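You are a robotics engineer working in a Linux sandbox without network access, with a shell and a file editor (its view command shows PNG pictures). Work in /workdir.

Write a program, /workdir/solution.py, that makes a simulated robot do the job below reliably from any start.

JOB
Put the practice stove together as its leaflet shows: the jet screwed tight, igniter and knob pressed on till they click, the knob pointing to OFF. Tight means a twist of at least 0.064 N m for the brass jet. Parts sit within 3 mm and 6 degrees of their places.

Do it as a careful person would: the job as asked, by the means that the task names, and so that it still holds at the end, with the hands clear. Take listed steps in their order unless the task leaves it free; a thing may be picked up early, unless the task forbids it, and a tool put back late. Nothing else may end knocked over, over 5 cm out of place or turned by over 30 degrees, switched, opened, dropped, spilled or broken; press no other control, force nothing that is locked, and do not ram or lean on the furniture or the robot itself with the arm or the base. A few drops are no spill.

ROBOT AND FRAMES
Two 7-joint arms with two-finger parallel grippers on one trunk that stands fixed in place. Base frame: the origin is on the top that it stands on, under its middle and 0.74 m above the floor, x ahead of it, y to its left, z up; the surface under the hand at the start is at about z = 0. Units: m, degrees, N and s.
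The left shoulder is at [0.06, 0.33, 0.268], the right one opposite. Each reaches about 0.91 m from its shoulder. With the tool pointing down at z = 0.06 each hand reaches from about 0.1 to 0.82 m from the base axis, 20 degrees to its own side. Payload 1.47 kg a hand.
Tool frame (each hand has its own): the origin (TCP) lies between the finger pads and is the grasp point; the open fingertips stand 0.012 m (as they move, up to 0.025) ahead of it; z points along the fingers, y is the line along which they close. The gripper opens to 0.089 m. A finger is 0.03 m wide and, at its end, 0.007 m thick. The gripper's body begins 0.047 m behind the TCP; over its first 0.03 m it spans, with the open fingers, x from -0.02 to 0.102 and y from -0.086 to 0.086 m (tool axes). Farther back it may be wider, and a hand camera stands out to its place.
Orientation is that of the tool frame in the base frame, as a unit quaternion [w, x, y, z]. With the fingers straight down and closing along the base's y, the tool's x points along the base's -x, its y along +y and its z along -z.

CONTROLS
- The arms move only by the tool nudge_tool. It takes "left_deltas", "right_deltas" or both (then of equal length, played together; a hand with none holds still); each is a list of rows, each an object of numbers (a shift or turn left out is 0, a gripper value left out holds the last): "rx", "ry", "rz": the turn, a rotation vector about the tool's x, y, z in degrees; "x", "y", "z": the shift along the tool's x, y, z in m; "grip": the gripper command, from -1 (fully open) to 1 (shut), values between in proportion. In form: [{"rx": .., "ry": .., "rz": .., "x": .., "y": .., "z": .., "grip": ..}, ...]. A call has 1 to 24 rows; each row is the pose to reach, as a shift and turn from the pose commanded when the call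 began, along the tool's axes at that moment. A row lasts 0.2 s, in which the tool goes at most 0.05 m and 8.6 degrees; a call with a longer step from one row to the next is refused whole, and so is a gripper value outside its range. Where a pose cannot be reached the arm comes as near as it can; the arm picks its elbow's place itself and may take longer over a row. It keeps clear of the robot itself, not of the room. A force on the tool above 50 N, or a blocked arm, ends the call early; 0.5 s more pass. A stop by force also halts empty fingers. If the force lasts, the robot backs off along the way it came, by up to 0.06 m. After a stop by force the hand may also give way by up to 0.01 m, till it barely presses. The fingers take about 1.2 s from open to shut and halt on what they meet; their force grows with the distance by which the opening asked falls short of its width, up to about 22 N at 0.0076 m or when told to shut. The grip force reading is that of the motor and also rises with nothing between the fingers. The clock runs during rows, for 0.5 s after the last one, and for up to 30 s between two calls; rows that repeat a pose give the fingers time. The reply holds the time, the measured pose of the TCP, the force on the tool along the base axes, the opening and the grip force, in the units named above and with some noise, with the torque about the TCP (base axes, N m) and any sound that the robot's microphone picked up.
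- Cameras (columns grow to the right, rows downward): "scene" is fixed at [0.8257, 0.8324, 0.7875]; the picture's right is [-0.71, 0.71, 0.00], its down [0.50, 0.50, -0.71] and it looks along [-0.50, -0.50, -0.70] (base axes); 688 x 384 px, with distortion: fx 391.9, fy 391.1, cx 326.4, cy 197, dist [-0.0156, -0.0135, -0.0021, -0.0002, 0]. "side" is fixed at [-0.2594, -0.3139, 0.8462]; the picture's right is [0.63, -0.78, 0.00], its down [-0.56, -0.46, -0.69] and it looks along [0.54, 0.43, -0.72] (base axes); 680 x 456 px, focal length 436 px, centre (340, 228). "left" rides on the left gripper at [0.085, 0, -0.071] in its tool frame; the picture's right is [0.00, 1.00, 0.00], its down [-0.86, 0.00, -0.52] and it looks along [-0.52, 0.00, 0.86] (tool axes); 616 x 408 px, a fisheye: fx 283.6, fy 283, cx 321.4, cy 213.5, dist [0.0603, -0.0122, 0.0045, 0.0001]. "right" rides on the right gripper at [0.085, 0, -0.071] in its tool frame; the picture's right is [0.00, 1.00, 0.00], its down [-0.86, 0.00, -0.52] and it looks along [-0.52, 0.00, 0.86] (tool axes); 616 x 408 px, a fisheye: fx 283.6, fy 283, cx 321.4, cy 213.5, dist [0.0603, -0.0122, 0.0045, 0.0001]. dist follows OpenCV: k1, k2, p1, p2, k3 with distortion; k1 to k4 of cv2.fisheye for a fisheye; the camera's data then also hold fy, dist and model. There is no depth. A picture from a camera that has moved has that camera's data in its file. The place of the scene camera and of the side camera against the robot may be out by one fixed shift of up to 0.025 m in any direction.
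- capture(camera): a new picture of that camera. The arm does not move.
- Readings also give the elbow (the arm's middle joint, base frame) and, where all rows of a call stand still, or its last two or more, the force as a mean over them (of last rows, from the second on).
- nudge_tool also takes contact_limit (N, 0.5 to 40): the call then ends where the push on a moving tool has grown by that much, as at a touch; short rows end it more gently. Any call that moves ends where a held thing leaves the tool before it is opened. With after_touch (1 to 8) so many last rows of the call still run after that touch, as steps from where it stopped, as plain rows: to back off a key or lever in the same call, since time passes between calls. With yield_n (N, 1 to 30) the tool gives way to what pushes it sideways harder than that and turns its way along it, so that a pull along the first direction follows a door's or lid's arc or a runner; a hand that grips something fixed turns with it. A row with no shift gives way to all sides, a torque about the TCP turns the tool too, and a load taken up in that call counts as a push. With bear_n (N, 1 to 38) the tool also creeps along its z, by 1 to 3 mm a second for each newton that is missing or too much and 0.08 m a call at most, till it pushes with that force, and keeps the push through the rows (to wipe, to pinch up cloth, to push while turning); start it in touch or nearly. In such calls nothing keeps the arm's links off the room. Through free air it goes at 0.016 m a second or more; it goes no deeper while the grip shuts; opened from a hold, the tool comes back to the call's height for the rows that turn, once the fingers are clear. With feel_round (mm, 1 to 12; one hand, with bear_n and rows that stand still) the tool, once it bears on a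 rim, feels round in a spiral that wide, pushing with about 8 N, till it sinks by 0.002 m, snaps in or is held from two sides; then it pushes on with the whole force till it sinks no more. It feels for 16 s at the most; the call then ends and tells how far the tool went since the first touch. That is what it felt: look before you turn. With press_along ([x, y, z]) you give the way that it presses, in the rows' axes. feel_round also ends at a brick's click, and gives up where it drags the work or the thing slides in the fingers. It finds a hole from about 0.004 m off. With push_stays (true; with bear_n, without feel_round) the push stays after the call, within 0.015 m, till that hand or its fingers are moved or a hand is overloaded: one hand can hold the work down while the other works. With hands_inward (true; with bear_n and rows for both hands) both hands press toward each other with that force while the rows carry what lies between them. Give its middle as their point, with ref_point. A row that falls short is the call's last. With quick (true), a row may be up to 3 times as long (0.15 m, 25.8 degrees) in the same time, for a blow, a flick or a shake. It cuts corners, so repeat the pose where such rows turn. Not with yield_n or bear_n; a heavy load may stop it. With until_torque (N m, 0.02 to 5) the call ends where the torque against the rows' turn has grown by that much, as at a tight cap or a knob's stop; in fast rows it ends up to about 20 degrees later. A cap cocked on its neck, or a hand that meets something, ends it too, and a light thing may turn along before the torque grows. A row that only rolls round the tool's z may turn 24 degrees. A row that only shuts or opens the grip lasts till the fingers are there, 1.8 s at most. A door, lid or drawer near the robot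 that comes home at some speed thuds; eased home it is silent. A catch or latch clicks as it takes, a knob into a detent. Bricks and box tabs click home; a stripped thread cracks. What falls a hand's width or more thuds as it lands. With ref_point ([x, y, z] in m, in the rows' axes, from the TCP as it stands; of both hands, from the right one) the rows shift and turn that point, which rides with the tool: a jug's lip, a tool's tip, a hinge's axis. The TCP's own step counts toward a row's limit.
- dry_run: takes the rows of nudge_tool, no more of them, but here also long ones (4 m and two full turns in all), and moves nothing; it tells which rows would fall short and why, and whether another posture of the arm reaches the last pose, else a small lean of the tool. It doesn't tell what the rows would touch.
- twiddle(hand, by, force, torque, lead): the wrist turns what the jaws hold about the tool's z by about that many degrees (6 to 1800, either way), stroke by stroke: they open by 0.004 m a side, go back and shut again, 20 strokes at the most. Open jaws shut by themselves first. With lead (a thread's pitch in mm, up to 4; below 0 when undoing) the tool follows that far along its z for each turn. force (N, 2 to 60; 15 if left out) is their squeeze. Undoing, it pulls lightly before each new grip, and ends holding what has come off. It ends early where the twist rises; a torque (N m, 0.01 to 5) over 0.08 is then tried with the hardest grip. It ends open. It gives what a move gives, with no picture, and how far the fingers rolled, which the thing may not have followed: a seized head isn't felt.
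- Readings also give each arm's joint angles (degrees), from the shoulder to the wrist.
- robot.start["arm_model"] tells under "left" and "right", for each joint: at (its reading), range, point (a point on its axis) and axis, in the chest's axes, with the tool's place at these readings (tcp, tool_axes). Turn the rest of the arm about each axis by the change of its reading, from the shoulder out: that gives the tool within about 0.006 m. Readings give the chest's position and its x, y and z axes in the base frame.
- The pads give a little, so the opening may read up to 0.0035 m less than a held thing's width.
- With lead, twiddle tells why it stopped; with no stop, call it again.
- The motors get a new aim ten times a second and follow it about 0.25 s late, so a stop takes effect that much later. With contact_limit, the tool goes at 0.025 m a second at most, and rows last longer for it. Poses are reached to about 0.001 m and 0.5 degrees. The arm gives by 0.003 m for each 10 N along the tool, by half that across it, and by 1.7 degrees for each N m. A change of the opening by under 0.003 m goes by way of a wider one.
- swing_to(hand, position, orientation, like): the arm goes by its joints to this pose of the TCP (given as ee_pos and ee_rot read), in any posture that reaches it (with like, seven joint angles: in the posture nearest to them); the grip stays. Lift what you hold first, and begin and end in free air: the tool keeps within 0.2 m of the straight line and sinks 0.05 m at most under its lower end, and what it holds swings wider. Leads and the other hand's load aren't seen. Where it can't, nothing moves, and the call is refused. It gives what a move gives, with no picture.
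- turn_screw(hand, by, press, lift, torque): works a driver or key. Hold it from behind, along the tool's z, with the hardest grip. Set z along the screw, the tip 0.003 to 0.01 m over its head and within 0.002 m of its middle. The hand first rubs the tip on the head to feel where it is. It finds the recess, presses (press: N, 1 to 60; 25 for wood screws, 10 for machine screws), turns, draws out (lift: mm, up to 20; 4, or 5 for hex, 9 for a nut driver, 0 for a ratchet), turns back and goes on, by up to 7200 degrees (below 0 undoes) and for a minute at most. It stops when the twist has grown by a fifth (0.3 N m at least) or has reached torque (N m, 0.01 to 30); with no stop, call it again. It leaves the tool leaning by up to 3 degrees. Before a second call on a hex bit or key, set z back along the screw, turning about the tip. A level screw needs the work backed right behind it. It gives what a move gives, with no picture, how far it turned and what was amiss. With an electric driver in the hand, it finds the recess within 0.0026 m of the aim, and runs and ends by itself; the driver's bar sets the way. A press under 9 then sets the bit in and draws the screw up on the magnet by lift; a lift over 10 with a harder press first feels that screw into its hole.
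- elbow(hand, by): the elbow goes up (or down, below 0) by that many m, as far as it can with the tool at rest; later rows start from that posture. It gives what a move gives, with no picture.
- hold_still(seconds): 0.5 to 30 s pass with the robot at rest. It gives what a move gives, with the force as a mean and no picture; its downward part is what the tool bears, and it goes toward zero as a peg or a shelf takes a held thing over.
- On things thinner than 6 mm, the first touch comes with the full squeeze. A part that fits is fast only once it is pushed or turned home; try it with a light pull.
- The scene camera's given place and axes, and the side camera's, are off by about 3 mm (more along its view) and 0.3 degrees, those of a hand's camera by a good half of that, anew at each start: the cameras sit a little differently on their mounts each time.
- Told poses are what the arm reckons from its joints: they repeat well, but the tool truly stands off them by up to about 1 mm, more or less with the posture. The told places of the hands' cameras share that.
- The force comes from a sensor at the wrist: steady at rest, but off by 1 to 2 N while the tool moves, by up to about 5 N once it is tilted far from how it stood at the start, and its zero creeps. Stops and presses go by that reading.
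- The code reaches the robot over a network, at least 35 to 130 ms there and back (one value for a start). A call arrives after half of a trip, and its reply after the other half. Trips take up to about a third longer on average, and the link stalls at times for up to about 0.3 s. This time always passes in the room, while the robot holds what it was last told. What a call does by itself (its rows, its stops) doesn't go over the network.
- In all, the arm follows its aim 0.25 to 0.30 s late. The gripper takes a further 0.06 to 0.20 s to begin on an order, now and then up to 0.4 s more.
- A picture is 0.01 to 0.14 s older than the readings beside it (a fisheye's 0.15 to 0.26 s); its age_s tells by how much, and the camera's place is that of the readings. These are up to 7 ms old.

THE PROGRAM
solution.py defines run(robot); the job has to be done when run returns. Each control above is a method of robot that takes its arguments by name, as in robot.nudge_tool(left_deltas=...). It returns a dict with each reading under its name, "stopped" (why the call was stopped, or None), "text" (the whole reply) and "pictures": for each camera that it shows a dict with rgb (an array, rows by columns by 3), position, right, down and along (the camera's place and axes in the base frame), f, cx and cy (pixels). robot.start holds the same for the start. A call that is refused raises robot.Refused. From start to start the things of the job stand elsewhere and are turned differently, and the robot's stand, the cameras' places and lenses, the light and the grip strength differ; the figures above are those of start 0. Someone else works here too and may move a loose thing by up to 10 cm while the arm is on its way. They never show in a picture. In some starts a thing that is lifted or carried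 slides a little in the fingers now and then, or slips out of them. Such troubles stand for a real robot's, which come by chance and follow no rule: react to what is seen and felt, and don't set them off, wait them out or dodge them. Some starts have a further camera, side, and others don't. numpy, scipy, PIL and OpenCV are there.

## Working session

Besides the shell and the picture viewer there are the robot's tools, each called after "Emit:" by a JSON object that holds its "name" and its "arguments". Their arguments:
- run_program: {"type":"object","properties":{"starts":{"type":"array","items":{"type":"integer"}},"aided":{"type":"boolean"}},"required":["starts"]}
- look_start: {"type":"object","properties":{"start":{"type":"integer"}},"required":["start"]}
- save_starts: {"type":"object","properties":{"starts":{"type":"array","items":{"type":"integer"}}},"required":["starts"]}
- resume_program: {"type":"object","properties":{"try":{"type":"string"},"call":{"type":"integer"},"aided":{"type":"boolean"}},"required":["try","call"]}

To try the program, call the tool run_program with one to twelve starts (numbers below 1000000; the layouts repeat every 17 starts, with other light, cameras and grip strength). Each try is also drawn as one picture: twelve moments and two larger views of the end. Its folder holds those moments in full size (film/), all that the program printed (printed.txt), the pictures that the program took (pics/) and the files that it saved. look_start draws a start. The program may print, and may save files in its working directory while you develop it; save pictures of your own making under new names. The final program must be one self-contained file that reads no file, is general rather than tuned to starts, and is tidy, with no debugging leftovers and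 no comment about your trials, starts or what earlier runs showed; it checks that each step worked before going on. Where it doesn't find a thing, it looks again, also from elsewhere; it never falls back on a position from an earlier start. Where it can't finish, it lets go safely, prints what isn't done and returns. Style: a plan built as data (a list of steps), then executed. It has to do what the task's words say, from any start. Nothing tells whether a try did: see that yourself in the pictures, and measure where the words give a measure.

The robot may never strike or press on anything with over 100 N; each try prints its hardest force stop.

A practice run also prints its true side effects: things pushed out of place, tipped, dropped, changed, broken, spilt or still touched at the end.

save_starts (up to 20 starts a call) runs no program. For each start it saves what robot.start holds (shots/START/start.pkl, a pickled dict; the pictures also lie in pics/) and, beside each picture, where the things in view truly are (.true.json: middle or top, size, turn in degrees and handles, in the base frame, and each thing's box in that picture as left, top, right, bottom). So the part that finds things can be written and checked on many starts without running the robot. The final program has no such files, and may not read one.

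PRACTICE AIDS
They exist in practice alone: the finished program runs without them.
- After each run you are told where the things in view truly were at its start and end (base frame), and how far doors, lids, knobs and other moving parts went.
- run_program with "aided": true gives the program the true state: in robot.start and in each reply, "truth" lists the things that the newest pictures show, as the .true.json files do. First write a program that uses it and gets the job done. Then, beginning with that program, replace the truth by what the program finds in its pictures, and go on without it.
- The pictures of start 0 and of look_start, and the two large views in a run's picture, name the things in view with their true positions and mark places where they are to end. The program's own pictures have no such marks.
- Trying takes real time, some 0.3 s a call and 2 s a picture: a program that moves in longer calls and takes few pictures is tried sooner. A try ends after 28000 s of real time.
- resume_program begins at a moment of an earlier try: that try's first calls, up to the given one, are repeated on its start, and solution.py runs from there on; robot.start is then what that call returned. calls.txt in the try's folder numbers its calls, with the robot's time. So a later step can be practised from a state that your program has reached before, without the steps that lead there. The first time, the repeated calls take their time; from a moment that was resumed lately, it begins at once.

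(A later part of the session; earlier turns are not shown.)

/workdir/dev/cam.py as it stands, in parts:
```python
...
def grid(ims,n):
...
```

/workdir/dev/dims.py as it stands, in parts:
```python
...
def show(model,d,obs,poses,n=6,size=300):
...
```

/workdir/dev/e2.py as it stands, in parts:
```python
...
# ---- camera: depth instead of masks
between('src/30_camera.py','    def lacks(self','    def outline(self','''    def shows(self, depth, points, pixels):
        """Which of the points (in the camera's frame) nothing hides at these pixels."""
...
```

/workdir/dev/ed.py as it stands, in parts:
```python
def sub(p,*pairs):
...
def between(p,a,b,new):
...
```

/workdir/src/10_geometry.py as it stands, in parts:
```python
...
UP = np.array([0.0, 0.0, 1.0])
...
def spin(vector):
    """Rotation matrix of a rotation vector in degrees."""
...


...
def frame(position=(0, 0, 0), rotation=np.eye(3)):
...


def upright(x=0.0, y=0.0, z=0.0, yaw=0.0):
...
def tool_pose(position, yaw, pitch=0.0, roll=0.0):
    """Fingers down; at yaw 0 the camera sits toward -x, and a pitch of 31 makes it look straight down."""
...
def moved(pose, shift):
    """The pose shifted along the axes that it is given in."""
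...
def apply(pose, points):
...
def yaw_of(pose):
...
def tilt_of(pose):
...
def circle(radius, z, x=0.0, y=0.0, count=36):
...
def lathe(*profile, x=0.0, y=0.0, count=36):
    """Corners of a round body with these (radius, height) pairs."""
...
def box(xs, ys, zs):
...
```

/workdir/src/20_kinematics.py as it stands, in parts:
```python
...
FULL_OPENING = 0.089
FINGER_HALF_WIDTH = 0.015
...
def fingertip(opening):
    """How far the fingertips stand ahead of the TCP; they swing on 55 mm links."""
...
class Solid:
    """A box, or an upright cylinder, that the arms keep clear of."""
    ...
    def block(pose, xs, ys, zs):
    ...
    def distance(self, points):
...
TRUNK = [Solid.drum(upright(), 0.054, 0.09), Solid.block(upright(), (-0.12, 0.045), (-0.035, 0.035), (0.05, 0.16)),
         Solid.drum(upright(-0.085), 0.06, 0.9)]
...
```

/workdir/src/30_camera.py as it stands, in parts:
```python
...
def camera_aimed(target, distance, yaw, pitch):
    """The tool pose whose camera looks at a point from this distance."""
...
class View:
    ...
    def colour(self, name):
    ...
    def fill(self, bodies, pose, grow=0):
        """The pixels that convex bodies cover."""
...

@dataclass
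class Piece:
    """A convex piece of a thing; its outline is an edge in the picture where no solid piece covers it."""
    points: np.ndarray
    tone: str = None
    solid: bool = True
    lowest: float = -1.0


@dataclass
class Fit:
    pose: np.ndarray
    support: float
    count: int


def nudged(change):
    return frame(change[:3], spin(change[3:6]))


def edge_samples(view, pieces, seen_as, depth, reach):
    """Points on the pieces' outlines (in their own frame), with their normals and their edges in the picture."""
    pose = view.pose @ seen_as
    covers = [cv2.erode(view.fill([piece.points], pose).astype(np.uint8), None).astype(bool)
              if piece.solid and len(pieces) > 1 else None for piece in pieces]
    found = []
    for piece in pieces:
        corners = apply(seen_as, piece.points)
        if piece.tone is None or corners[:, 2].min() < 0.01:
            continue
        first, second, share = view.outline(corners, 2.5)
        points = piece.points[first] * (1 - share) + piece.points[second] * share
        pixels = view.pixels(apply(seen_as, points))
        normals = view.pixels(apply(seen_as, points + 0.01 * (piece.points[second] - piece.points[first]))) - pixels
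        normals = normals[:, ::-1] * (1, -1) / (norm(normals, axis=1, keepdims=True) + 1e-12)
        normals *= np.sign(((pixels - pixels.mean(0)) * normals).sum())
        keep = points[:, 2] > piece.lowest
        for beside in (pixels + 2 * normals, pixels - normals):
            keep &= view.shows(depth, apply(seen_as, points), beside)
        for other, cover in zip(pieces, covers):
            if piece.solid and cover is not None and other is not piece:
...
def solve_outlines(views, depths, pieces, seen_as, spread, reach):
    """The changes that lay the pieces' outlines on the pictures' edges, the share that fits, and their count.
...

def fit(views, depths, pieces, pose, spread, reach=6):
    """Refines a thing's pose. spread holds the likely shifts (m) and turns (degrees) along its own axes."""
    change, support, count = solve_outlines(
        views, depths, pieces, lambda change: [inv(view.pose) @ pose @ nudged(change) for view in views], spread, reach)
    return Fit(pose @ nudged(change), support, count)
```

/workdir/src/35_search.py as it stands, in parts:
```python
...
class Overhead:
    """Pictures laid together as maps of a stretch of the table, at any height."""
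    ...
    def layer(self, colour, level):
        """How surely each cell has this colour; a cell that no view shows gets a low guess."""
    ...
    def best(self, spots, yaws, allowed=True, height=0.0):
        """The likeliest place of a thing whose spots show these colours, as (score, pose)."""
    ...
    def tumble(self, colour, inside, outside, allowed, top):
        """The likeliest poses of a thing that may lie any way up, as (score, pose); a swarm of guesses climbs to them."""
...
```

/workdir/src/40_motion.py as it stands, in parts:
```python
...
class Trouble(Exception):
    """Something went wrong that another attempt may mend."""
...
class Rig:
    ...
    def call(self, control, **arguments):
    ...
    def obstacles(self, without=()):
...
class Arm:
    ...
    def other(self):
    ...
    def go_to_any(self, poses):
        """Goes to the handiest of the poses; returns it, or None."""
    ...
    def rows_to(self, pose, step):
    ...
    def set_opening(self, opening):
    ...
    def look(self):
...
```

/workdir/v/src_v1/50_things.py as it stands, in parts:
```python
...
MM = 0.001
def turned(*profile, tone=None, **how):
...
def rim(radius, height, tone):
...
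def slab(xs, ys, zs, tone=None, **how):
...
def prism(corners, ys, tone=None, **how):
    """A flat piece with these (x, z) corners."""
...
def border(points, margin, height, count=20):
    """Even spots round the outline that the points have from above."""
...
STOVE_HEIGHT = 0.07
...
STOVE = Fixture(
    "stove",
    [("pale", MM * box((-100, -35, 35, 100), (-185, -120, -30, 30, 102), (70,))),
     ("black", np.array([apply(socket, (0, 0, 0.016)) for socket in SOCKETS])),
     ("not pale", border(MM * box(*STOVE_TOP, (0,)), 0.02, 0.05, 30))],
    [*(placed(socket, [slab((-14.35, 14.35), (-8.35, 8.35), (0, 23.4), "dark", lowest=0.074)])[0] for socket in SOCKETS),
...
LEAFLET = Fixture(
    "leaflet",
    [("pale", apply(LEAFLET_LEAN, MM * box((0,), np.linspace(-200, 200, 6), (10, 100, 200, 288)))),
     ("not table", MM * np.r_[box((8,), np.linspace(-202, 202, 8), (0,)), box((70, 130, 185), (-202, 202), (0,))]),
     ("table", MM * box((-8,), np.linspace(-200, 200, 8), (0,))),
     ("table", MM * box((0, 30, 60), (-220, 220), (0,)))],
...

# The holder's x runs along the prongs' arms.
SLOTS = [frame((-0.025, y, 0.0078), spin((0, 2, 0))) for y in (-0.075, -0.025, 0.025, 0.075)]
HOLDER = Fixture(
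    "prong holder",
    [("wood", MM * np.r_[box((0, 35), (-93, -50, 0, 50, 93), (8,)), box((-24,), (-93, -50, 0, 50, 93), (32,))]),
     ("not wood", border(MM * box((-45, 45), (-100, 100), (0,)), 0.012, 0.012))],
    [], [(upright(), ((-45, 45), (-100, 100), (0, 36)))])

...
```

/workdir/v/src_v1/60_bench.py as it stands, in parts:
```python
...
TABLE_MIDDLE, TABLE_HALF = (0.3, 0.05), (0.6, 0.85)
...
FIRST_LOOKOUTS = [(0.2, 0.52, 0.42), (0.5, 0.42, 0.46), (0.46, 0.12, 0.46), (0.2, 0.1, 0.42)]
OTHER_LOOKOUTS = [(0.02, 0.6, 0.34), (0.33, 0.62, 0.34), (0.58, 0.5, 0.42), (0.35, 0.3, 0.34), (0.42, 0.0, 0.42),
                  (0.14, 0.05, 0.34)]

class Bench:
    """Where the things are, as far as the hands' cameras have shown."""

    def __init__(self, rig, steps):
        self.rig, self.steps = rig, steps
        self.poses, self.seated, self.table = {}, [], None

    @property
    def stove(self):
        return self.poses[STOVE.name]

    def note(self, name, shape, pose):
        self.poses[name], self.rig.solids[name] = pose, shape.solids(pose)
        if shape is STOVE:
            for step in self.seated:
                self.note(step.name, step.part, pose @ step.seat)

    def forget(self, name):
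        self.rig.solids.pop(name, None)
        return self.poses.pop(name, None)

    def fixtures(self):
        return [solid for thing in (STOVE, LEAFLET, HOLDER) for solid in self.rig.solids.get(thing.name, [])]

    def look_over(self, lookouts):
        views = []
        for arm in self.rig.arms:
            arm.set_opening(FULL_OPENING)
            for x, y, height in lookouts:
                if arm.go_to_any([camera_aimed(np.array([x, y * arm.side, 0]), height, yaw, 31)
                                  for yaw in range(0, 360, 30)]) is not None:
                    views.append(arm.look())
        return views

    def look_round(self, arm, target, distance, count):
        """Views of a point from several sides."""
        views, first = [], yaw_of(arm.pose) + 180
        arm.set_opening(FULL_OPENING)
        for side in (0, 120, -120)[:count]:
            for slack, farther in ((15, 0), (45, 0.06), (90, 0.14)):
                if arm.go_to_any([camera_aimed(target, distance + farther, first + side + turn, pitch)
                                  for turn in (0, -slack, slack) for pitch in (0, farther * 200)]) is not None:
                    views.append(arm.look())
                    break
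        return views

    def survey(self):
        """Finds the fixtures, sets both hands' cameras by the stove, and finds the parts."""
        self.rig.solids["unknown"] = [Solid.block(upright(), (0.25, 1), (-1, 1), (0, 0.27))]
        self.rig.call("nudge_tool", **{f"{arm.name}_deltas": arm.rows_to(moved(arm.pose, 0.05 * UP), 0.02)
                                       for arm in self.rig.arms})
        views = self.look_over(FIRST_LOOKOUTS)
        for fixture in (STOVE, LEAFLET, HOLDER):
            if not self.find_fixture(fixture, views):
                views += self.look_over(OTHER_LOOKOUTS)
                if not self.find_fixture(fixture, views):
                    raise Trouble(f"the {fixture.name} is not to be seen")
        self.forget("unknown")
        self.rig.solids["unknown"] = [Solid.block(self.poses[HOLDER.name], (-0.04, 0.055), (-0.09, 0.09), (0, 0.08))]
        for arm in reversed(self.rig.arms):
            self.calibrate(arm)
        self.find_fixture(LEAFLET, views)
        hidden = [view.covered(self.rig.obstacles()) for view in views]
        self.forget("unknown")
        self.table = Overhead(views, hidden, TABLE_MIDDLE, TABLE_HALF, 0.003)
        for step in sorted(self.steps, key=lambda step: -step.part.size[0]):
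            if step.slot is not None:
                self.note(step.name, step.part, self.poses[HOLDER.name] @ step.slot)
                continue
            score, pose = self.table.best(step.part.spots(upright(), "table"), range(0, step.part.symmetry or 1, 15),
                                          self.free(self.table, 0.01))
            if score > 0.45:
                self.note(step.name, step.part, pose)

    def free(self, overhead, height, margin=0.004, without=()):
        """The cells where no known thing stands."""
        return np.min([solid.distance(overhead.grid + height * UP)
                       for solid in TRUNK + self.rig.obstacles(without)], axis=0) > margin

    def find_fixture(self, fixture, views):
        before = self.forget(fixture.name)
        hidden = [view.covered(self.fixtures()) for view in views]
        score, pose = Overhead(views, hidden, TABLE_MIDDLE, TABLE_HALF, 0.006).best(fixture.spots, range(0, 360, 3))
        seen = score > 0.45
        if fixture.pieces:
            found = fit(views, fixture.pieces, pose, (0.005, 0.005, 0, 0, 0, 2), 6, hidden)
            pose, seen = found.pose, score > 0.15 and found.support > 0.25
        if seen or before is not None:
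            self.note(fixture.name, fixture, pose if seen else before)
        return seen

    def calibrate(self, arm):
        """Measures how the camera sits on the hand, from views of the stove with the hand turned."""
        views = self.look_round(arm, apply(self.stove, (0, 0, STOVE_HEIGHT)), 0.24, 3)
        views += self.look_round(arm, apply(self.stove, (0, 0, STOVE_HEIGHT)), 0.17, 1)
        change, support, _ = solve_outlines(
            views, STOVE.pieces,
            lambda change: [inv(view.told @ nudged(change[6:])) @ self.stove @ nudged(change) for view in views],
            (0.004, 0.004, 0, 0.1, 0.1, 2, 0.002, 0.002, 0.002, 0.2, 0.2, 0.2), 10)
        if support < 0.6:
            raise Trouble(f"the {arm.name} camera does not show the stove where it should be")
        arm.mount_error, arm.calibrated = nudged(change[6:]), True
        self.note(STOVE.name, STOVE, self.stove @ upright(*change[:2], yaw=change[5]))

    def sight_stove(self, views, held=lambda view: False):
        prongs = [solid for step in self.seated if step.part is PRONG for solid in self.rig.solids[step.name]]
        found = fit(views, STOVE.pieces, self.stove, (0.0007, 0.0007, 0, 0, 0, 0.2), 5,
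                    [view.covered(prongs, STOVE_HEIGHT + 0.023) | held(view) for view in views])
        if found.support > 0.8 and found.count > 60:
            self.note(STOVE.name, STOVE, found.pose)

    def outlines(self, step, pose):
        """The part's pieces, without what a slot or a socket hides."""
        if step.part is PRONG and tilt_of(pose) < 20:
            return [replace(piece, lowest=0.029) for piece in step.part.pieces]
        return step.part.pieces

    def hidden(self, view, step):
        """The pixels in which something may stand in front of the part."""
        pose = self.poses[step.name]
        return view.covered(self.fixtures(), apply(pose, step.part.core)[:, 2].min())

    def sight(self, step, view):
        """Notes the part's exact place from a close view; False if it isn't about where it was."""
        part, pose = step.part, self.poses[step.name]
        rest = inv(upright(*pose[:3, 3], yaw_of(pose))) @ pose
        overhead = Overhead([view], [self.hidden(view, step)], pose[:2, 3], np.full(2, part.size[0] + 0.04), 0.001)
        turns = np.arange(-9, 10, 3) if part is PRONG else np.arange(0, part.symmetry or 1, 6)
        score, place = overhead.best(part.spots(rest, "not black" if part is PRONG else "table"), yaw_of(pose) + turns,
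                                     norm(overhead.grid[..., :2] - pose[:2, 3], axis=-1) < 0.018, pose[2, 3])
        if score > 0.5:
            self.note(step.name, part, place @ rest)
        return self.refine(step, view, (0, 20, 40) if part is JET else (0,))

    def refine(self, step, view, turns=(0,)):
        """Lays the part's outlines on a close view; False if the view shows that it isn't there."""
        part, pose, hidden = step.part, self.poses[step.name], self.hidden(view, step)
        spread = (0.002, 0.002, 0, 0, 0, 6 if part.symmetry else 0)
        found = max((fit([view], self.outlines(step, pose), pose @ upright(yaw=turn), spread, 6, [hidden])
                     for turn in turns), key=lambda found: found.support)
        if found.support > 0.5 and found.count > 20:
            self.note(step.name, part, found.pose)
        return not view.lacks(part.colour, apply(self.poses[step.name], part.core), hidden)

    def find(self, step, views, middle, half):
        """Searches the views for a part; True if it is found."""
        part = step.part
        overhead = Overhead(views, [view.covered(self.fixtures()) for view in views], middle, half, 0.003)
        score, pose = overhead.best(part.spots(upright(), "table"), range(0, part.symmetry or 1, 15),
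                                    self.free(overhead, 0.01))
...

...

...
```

```bash
cd /workdir/dev; cat > e3.py <<'E'
from ed import *
between('src/30_camera.py','def fit(views',None,'''def fit(views, depths, pieces, pose, spread, reach=6, about=None):
    """Refines a thing's pose. spread holds the likely shifts (m) and turns (degrees) in the frame about, or its own."""
    about = pose if about is None else about

    def changed(change):
        return about @ nudged(change) @ inv(about) @ pose

    change, support, count = solve_outlines(
        views, depths, pieces, lambda change: [inv(view.pose) @ changed(change) for view in views], spread, reach)
    return Fit(changed(change), support, count)


''')
sub('src/50_things.py',
('SLOTS = [frame((-0.025, y, 0.0078),','SLOTS = [frame((-0.025, y, 0.0062),'),
('[], [(upright(), ((-45, 45), (-100, 100), (0, 36)))])','[], [(upright(), ((-45, 45), (-100, 100), (0, 6))), (upright(), ((-45, -5), (-100, 100), (0, 34)))])'),
('''# The holder's x''','''# Spots near the edge of the stove's top, where a level hand can stand a part up.
LEDGES = MM * np.r_[box((-88, 88), (-172, -125, 0), (70,)), box((-45, 45), (-172,), (70,)), [(0, 88, 70)]]

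# The holder's x'''),
)
between('src/50_things.py','@dataclass\nclass Hold:',None,'''@dataclass
class Hold:
    """The pads hold a part where it has this width: out from its axis by reach, with the fingertips at the
    height tips and the tool turned by one of the turns.

    A hold from the side has a pitch, goes deeper by depth, and may stop the part short of its seat."""
    width: float
    tips: float
    reach: float = 0.0
    turns: tuple = (0,)
    pitch: float = 0.0
    depth: float = 0.0
    short: float = 0.0


@dataclass
class Part:
    """A loose part, in a frame at the middle of its foot.

    core holds points inside its material, bulk the drums (radius, height) and blocks that it fills, and bore the
    radius of its hole. It looks the same after a turn by symmetry degrees (0 if it is round); marks show its turn.
    The first of its holds serves to mount it, the last to fetch it out of a tight place, and its side_holds to
    take it where it has fallen over. rests are the ways it lies on a level top."""
    colour: str
    pieces: list
    core: np.ndarray
    bulk: list
    holds: list
    side_holds: list = field(default_factory=list)
    rests: list = field(default_factory=lambda: [upright()])
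    bore: float = 0.0
    symmetry: int = 0
    marks: list = field(default_factory=list)

    @property
    def corners(self):
        return np.vstack([piece.points for piece in self.pieces])

    @property
    def middle(self):
        return (self.corners.min(0) + self.corners.max(0)) / 2

    @property
    def radius(self):
        return norm(self.corners - self.middle, axis=1).max()

    @property
    def alike(self):
        return [upright(yaw=yaw) for yaw in range(0, 360, self.symmetry or 30)]

    def settled(self, pose):
        """Of the poses that look like this one, the one whose x points down the most."""
        yaw = np.degrees(np.arctan2(-pose[2, 1], -pose[2, 0])) if tilt_of(pose) > 10 else 0
        return pose @ upright(yaw=self.symmetry * round(yaw / self.symmetry) if self.symmetry else yaw)

    def yaws(self, rest, step):
        """The turns about the upright in which the resting part looks different."""
        return np.arange(0, 360 if tilt_of(rest) > 10 else self.symmetry or 1, step)

    def spots(self, rest, ground):
        """The colours that show on and round the part as it rests."""
        corners = apply(rest, self.corners)
        height = np.ptp(corners[:, 2])
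        margin = min(0.004 + 0.25 * height, 0.013)
        around = border(corners, margin, apply(rest, self.core)[:, 2].mean())
        if self.bore:
            around = np.r_[around, apply(rest, circle(self.bore - margin, height / 2, count=8))]
        return [(self.colour, apply(rest, self.core)), (ground, around),
                *((colour or ground, apply(rest, points)) for colour, points in self.marks)]

    def shell(self):
        """Points a little outside the part."""
        points = self.middle + (self.radius + 0.008) * np.random.default_rng(0).uniform(-1, 1, (6000, 3))
        gap = np.min([solid.distance(points) for solid in self.solids(upright())], axis=0)
        hole = circle(self.bore - 0.008, self.middle[2], count=8 if self.bore else 0)
        return np.r_[points[(gap > 0.004) & (gap < 0.008)][:36], hole]

    def solids(self, pose):
        return [(Solid.drum if len(each) == 2 else Solid.block)(pose, *(MM * np.array(each))) for each in self.bulk]

    def balls(self, tool):
        """Balls round the part in the frame of the tool that holds it."""
        points = np.unique(np.round(np.r_[self.corners, self.core] / 0.012) * 0.012, axis=0)
        return np.c_[apply(inv(tool), points), np.full(len(points), 0.009)]

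    def grips(self, holds, leans=(0,)):
        """Each hold with the tool's pose in the part's frame. A leaning tool holds near the pads' lower corner."""
        grips = []
        for hold, lean in itertools.product(holds, leans):
            aside = 0.0 if self.bore else np.clip(lean / 15, -1, 1) * 0.008
            tips = hold.tips + (FINGER_HALF_WIDTH - abs(aside)) * abs(np.sin(np.radians(lean)))
            back = frame((aside, 0, hold.depth - fingertip(hold.width)))
            grips += [(hold, alike @ tool_pose((hold.reach, 0, tips), turn, hold.pitch + lean) @ back)
                      for alike in self.alike for turn in hold.turns]
        return grips


def on_its_side(radius, middle):
    return frame((-middle, 0, radius), spin((0, 90, 0)))


ANY_TURN = tuple(range(0, 360, 15))
ACROSS = (90, -90)
IGNITER = Part("white", [turned((6.5, 0), (6.5, 11.4), (3.3, 27.9), tone="any"), turned((1, 27), (1, 34))],
               MM * lathe((3, 3), (3, 9), (2, 15), (0, 23), count=4), [(6.5, 34)],
               [Hold(0.013, 0.005), Hold(0.013, 0.005, turns=(0, 15))], [Hold(0.013, 0.0185, pitch=90, depth=0.0045)],
               [upright(), on_its_side(0.0065, 0.012)])
JET = Part("brass",
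           [Piece(MM * np.r_[apply(upright(yaw=30), lathe((8, 0), (8, 10.6), count=6)), lathe((3.1, 16))], "any"),
            rim(3.1, 16, "light")],
           MM * lathe((4, 4), (3, 10), count=6), [(8, 16)],
           [Hold(0.014, 0.003, turns=(90,)), Hold(0.015, 0.003, turns=(0, 15, 30, 45))],
           [Hold(0.015, 0.0185, pitch=90, depth=0.005)], [upright(), on_its_side(0.007, 0.007)], symmetry=60)
DRIP_RING = Part("not table",
                 [rim(88.5, 13.2, "any"), rim(86.3, 13.2, "dark"), rim(65.8, 3.1, "dark"), turned((86, 0), solid=False)],
                 MM * lathe((72, 5), (83, 10), count=16), [(88.5, 13.2)], [Hold(0.003, 0.006, 0.087, ACROSS)], bore=0.066)
CUP = Part("grey",
           [turned((43.7, 0), (43.7, 23.6)), rim(43.7, 23.6, "any"), rim(36.3, 23.6, "any"), rim(13.9, 35.5, "any"),
            rim(9.5, 35.5, "dark"), slab((40, 57.6), (8.3, 11.7), (0, 11.8), "any"),
            slab((40, 57.6), (-11.7, -8.3), (0, 11.8), "any")],
           MM * lathe((40, 21), (25, 12), count=12), [(43.7, 23.6), (14, 35.5), ((40, 57.6), (-12, 12), (0, 12))],
           [Hold(0.0275, 0.018, turns=ANY_TURN[::2]), Hold(0.0275, 0.018, turns=ANY_TURN)], symmetry=360,
           marks=[("grey", MM * box((50, 53, 56), (-10, 10), (10,))),
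                  (None, MM * box((53, 57), (-19, 0, 19), (10,)))])
FLAME_RING = Part("brass", [rim(45.8, 17.2, "any"), rim(30.2, 17.2, "any"), turned((35, 0), (45.8, 6), solid=False)],
                  MM * lathe((34, 13), (42, 13), count=12), [(45.8, 17.2)], [Hold(0.019, 0.009, 0.0365, ACROSS)], bore=0.03)
COVER = Part("black",
             [turned((48.2, 5.8), (48.2, 9.5), tone="any"), rim(25.2, 9.7, "any"), turned((29, 0), solid=False)],
             MM * lathe((30, 8), (44, 8), count=12), [(48.2, 9.7)], [Hold(0.028, 0.005, 0.034, ACROSS)], bore=0.025)
CROWN = Part("brass", [turned((19.8, 0), (19.8, 22), tone="any"), rim(19.8, 22, "any"), rim(12.2, 22, "any")],
             MM * lathe((16, 12), (16, 19), count=10), [(19.8, 22)], [Hold(0.04, 0.014), Hold(0.04, 0.012, turns=(0, 15))],
             [Hold(0.04, 0.021, pitch=90, depth=0.01)], [upright(), on_its_side(0.0198, 0.011)])
CAP = Part("black", [turned((21.5, 5.7), (21.5, 10.5), (10, 13), tone="dark"), turned((11, 0), solid=False)],
           MM * lathe((8, 8), (17, 8), count=10), [(21.5, 13)], [Hold(0.043, 0.004), Hold(0.043, 0.004, turns=(0, 15))])
PRONG = Part("black",
             [prism([(-10, 0), (10, 0), (10, 73.3), (-4, 73.3), (-10, 66.6)], (-5, 5), "dark"),
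              prism([(0, 50.8), (72.4, 66.9), (72.4, 73.3), (0, 73.3)], (-5, 5), "dark")],
             MM * np.r_[box((-5, 5), (0,), (5, 39, 52, 65)), box(np.linspace(16, 70, 6), (0,), (69.5,))],
             [((-10, 10), (-5, 5), (0, 73.3)), ((0, 72.4), (-5, 5), (51, 73.3))],
             [Hold(0.01, 0.045, 0.008, (0, 180))],
             [Hold(0.02, 0.0228, 0, ACROSS, -45, -0.0086), Hold(0.02, 0.0288, 0, ACROSS, -60, -0.0035, 0.004),
              Hold(0.02, 0.0288, 0, ACROSS, 60, -0.0035, 0.004), Hold(0.02, 0.033, 0, ACROSS, 90, 0.0045, 0.008)],
             [frame((-0.02, side * 0.05, 0.005), spin((side * 90, 0, 0))) for side in (1, -1)], symmetry=360)
KNOB = Part("red",
            [turned((18.9, 0), (18.9, 7.9), tone="red"),
             prism([(-17.7, 6), (17.7, 6), (17.7, 24.4), (15.5, 26.9), (-15.5, 26.9), (-17.7, 24.4)], (-5.9, 5.9), "red"),
             slab((2.7, 15.9), (-1.7, 1.7), (26.9,), "light", solid=False)],
            MM * np.r_[circle(14, 5, count=10), box((-14, -7), (-3, 3), (24,))], [(18.9, 26.9)],
            [Hold(0.013, 0.013, turns=(0, 180)), Hold(0.0378, 0.002, turns=ANY_TURN)],
            [Hold(0.0378, 0.0185, 0, ANY_TURN, 90, 0.008)], symmetry=360,
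            marks=[("lightest", MM * box((6, 10, 14), (0,), (27,)))])

''')
between('src/60_bench.py','class Bench:',None,'''class Bench:
    """Where the things are, as far as the hands' cameras have shown.

    rough names the parts that were only seen from afar; seated holds the seat of each mounted step."""

    def __init__(self, rig, steps):
        self.rig, self.steps = rig, steps
        self.poses, self.rough, self.seated = {}, set(), {}
        self.table_edges = self.bare_spots = self.bare_room = None

    @property
    def stove(self):
        return self.poses[STOVE.name]

    def note(self, name, shape, pose):
        self.poses[name], self.rig.solids[name] = pose, shape.solids(pose)
        if shape is STOVE:
            for step, seat in self.seated.items():
                self.note(step.name, step.part, pose @ seat)

    def forget(self, name):
        self.rig.solids.pop(name, None)
        self.rough.discard(name)
        return self.poses.pop(name, None)

    def fixtures(self):
        return [solid for thing in (STOVE, LEAFLET, HOLDER) for solid in self.rig.solids.get(thing.name, [])]

    def free(self, points, margin=0.004, without=()):
        """Which of the points lie clear of all known things."""
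        return np.min([solid.distance(points) for solid in TRUNK + self.rig.obstacles(without)], axis=0) > margin

    def on_table(self, points):
        return (points[..., :2] @ self.table_edges[:, :2].T + self.table_edges[:, 2]).max(-1) < 0.02

    def vacant(self, step, poses):
        """Those of the poses that no other part of the same kind has."""
        taken = [self.poses[other.name] for other in self.steps
                 if other is not step and other.part is step.part and other.name in self.poses]
        return [pose for pose in poses if all(norm((pose - other)[:3, 3]) > 0.015 for other in taken)]

    def seats(self, step):
        return self.vacant(step, [self.stove @ seat for seat in step.seats])

    def slots(self, step):
        return self.vacant(step, [self.poses[HOLDER.name] @ slot for slot in SLOTS])

    def ledges(self, step):
        spots = apply(self.stove, LEDGES)
        things = [solid for other in self.seated for solid in self.rig.solids[other.name]]
        return [spot for spot in spots if all(solid.distance(spot) > step.part.radius + 0.01 for solid in things)]

    def clear_spots(self, step, near):
        """Free places on the table that one of the hands reaches with ease, the nearest first."""
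        radius = step.part.radius
        spots = self.bare_spots[(self.bare_room > radius + 0.02)
                                & self.free(self.bare_spots + 0.02 * UP, radius + 0.06, [step.name])]
        reach = np.min([norm(spots[:, :2] - arm.chain.shoulder[:2], axis=1) for arm in self.rig.arms], axis=0)
        spots = spots[(reach > 0.24) & (reach < 0.5) & (spots[:, 0] > 0.1)]
        chosen = []
        for spot in spots[np.argsort(norm(spots - near, axis=1))]:
            if len(chosen) < 6 and all(norm(spot - other) > 0.07 for other in chosen):
                chosen.append(spot)
        return chosen

    # Taking pictures

    def look_over(self, lookouts):
        views = []
        for arm in self.rig.arms:
            arm.set_opening(FULL_OPENING)
            for x, y, height in lookouts:
                if arm.go_to_any([camera_aimed(np.array([x, y * arm.side, 0]), height, yaw, 31)
                                  for yaw in range(0, 360, 30)]) is not None:
                    views.append(arm.look())
        return views

    def look_round(self, target, distance, count, arm=None):
        """Views of a point from several sides, by this arm or the nearer one, and by the other if need be."""
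        views, arm = [], arm or min(self.rig.arms, key=lambda arm: norm((arm.chain.shoulder - target)[:2]))
        for arm in (arm, arm.other):
            first = yaw_of(arm.pose) + 180
            arm.set_opening(FULL_OPENING)
            for side in (0, 120, -120)[:count]:
                for slack, farther in ((15, 0), (45, 0.06), (90, 0.14)):
                    if arm.go_to_any([camera_aimed(target, distance + farther, first + side + turn, pitch)
                                      for turn in (0, -slack, slack) for pitch in (0, farther * 200)]) is not None:
                        views.append(arm.look())
                        break
            if len(views) >= min(count, 2):
                return views
        raise Trouble("neither hand gets a view of the place")

    # The first look at everything

    def survey(self):
        """Finds the fixtures, sets both hands' cameras by the stove, and finds the parts."""
        self.rig.solids["unknown"] = [Solid.block(upright(), (0.25, 1), (-1, 1), (0, 0.27))]
        self.rig.call("nudge_tool", **{f"{arm.name}_deltas": arm.rows_to(moved(arm.pose, 0.05 * UP), 0.02)
                                       for arm in self.rig.arms})
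        views = self.look_over(FIRST_LOOKOUTS)
        for fixture in (STOVE, LEAFLET, HOLDER):
            if not self.find_fixture(fixture, views):
                views += self.look_over(OTHER_LOOKOUTS)
                if not self.find_fixture(fixture, views):
                    raise Trouble(f"the {fixture.name} is not to be seen")
        self.forget("unknown")
        for step, slot in zip((step for step in self.steps if step.part is PRONG), SLOTS):
            self.note(step.name, PRONG, self.poses[HOLDER.name] @ slot)
        for arm in reversed(self.rig.arms):
            self.calibrate(arm)
        self.find_fixture(LEAFLET, views)
        table = Overhead(views, [view.depth(self.rig.obstacles()) for view in views], TABLE_MIDDLE, TABLE_HALF, 0.003)
        room = table.cell * ndimage.distance_transform_edt(table.layer("table", 0) > 0.5)
        self.table_edges = ConvexHull(table.grid[room > 0.02][:, :2]).equations
        self.bare_spots, self.bare_room = table.grid[::10, ::10].reshape(-1, 3), room[::10, ::10].ravel()
        on_table = self.on_table(table.grid)
        for step in sorted(self.steps, key=lambda step: -step.part.radius):
            if step.name not in self.poses:
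                score, pose = table.best(step.part.spots(upright(), "table")[:2], (0,),
                                         on_table & self.free(table.grid + 0.01 * UP))
                if score > 0.45:
                    self.note(step.name, step.part, pose)
        self.rough = set(self.poses)

    def find_fixture(self, fixture, views):
        before = self.forget(fixture.name)
        depths = [view.depth(self.fixtures()) for view in views]
        score, pose = Overhead(views, depths, TABLE_MIDDLE, TABLE_HALF, 0.006).best(fixture.spots, range(0, 360, 3))
        seen = score > 0.45
        if fixture.pieces:
            found = fit(views, depths, fixture.pieces, pose, (0.005, 0.005, 0, 0, 0, 2))
            pose, seen = found.pose, score > 0.15 and found.support > 0.25
        if seen or before is not None:
            self.note(fixture.name, fixture, pose if seen else before)
        return seen

    def calibrate(self, arm):
        """Measures how the camera sits on the hand, from views of the stove with the hand turned."""
        burner = apply(self.stove, (0, 0, STOVE_HEIGHT))
        views = self.look_round(burner, 0.24, 3, arm) + self.look_round(burner, 0.17, 1, arm)
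        views = [view for view in views if view.arm is arm]
        change, support, _ = solve_outlines(
            views, [view.depth() for view in views], STOVE.pieces,
            lambda change: [inv(view.told @ nudged(change[6:])) @ self.stove @ nudged(change) for view in views],
            (0.004, 0.004, 0, 0.1, 0.1, 2, 0.002, 0.002, 0.002, 0.2, 0.2, 0.2), 10)
        if support < 0.6:
            raise Trouble(f"the {arm.name} camera does not show the stove where it should be")
        arm.mount_error, arm.calibrated = nudged(change[6:]), True
        self.note(STOVE.name, STOVE, self.stove @ upright(*change[:2], yaw=change[5]))

    # Measuring things whose place is about known

    def silhouettes(self, view, steps):
        """The pixels that these parts cover."""
        return view.fill([apply(self.poses[step.name], piece.points) for step in steps if step.name in self.poses
                          for piece in step.part.pieces], np.eye(4), 2)

    def sight_stove(self, views, held=lambda view: False):
        prongs = [step for step in self.seated if step.part is PRONG]
        depths = [view.depth(masked=self.silhouettes(view, prongs) | held(view)) for view in views]
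        found = fit(views, depths, STOVE.pieces, self.stove, (0.0007, 0.0007, 0, 0, 0, 0.2), 5)
        if found.support > 0.8 and found.count > 60:
            self.note(STOVE.name, STOVE, found.pose)

    def lay_on(self, step, views, depths, pose, spread):
        """Lays the part's outlines on the views; shifts and turns count along the base's axes."""
        part, pieces = step.part, step.part.pieces
        if part is PRONG and tilt_of(pose) < 20:
            pieces = [replace(piece, lowest=0.03) for piece in pieces]
        if part is CAP and norm((pose - self.stove @ step.seats[0])[:3, 3]) < 0.005:
            pieces = [rim(21.5, 10.6, "light")]
        about = upright(*apply(pose, part.core.mean(0)))
        return max((fit(views, depths, pieces, pose @ upright(yaw=turn), spread, about=about)
                    for turn in ((0, 20, 40) if part is JET else (0,))), key=lambda found: found.support)

    def tinted(self, step, views, depths, pose):
        """The share of the part, as far as it is in view, that shows its colour."""
        tints = np.concatenate([view.tints(step.part.colour, apply(pose, step.part.core), depth)
                                for view, depth in zip(views, depths)])
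        return tints.mean() if len(tints) > 3 else 0.5

    def sight(self, step, view):
        """Notes the exact place of a part that was seen from afar; False if it isn't about there."""
        part, pose = step.part, self.poses[step.name]
        rest = inv(upright(*pose[:3, 3], yaw_of(pose))) @ pose
        overhead = Overhead([view], [view.depth(self.fixtures())], pose[:2, 3], np.full(2, part.radius + 0.05), 0.001)
        turns = np.arange(-9, 10, 3) if part is PRONG else part.yaws(rest, 6)
        score, place = overhead.best(part.spots(rest, "not black" if part is PRONG else "table"), yaw_of(pose) + turns,
                                     norm(overhead.grid[..., :2] - pose[:2, 3], axis=-1) < 0.018, pose[2, 3])
        if score > 0.45:
            self.note(step.name, part, place @ rest)
        self.rough.discard(step.name)
        return self.refine(step, view)

    def refine(self, step, view):
        """Corrects the part's place by a close view; False if the view shows that it isn't there."""
        pose, depths = self.poses[step.name], [view.depth(self.fixtures())]
        spread = (0.002, 0.002, 0, 0, 0, 4 if step.part.symmetry or tilt_of(pose) > 10 else 0)
        found = self.lay_on(step, [view], depths, pose, spread)
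        if found.support > 0.5 and found.count > 20:
            self.note(step.name, step.part, found.pose)
        return self.tinted(step, [view], depths, self.poses[step.name]) >= 0.5

    def sits_right(self, step, views, level):
        """Whether the views show the part in its seat, leaning by no more than level."""
        seat, depths = self.poses[step.name], [view.depth(self.fixtures()) for view in views]
        tilt = 0 if step.fasten else 3
        found = self.lay_on(step, views, depths, seat, (0.002, 0.002, 0.002, tilt, tilt, 3 if step.part.symmetry else 0))
        off = inv(seat) @ found.pose
        return (found.support > 0.35 and self.tinted(step, views, depths, found.pose) > 0.3
                and norm(apply(off, step.part.middle) - step.part.middle) < 0.003 and tilt_of(off) < level
                and (step.part.symmetry < 360 or abs(yaw_of(off)) < 5))

    # Finding a part that may lie anywhere and any way up

    def colour_depths(self, step, views):
        """The views' depths, without the other parts that have this one's colour."""
        others = [other for other in self.steps if other is not step and other.part.colour == step.part.colour]
        return [view.depth(self.fixtures(), self.silhouettes(view, others)) for view in views]

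    def guesses(self, step, views, middle, half, cell):
        """Likely poses of the part, as (score, pose, whether it rests flat); only a near search tries all ways up."""
        part, found = step.part, []
        overhead = Overhead(views, self.colour_depths(step, views), middle, half, cell)
        on_table = self.on_table(overhead.grid)
        on_stove = self.rig.solids[STOVE.name][0].distance(overhead.grid + 0.01 * UP) < 0
        for height, ground, allowed in ((0, "table", on_table), (STOVE_HEIGHT, "pale", on_stove)):
            allowed = allowed & self.free(overhead.grid + (height + 0.01) * UP)
            for rest in part.rests if allowed.any() else ():
                score, place = overhead.best(part.spots(rest, ground), part.yaws(rest, 2000 * cell + 3), allowed, height)
                found.append((score, place @ rest, True))
        if max(half) < 0.3:
            top = 2 * part.radius + (0.13 if on_stove.any() else 0.04)
            for score, pose in overhead.tumble(part.colour, part.core, part.shell(), on_table, top)[:60]:
                if all(flat or norm(apply(pose, part.middle) - apply(other, part.middle)) > 0.008
                       or norm((pose - other)[:3, 2]) > 0.4 for _, other, flat in found):
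                    found.append((score, pose, False))
        return sorted((guess for guess in found if guess[0] > 0.2), key=lambda guess: -guess[0])

    def recognise(self, step, views, place):
        """Notes the part's whole pose if close views show it near this place."""
        part = step.part
        depths = [view.depth(self.fixtures()) for view in views]
        guesses = self.guesses(step, views, place[:2], np.full(2, part.radius + 0.045), min(0.001 + part.radius / 50, 0.003))
        guesses = guesses[:8] + [(1, seat, False) for seat in self.seats(step) if norm((seat[:3, 3] - place)) < 0.07]
        found = []
        for _, pose, flat in guesses:
            for spread, bonus in [((0.003, 0.003, 0.003, 6, 6, 6), 0), ((0.003, 0.003, 0, 0, 0, 6), 0.06)][:1 + flat]:
                each = self.lay_on(step, views, depths, pose, spread)
                merit = each.support * self.tinted(step, views, depths, each.pose) * min(1, each.count / 40)
                found.append((merit + bonus, each.pose))
        merit, pose = max(found, key=lambda each: each[0], default=(0, None))
        if merit > 0.45 and norm((apply(pose, part.middle) - place)[:2]) < 0.07:
            self.note(step.name, part, part.settled(pose))
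        return step.name in self.poses

    def close_in(self, step, place):
        """Looks for the part from close by, and follows what those views show."""
        for _ in range(3):
            views = self.look_round(place, 0.18 + step.part.radius / 2, 3)
            self.forget(step.name)
            if self.recognise(step, views, place):
                return True
            guesses = self.guesses(step, views, place[:2], (0.22, 0.22), 0.003)
            if not guesses or guesses[0][0] < 0.4:
                return False
            place = apply(guesses[0][1], step.part.middle)
        return False

    def search(self, step, near):
        """Looks for a part round the place where it was last, then over the whole table."""
        if near is not None and self.close_in(step, near):
            return
        for lookouts in (OTHER_LOOKOUTS, FIRST_LOOKOUTS):
            views = self.look_over(lookouts)
            guesses = self.guesses(step, views, TABLE_MIDDLE, TABLE_HALF, 0.003)[:1]
            for fixture in (STOVE, HOLDER):
                guesses += self.guesses(step, views, self.poses[fixture.name][:2, 3], (0.22, 0.22), 0.003)[:1]
            for _, pose, _ in sorted(guesses, key=lambda guess: -guess[0]):
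                if self.close_in(step, apply(pose, step.part.middle)):
                    return
        raise Trouble("it is not to be seen")


''')
E
python3 e3.py
```

```text
(no output)
```

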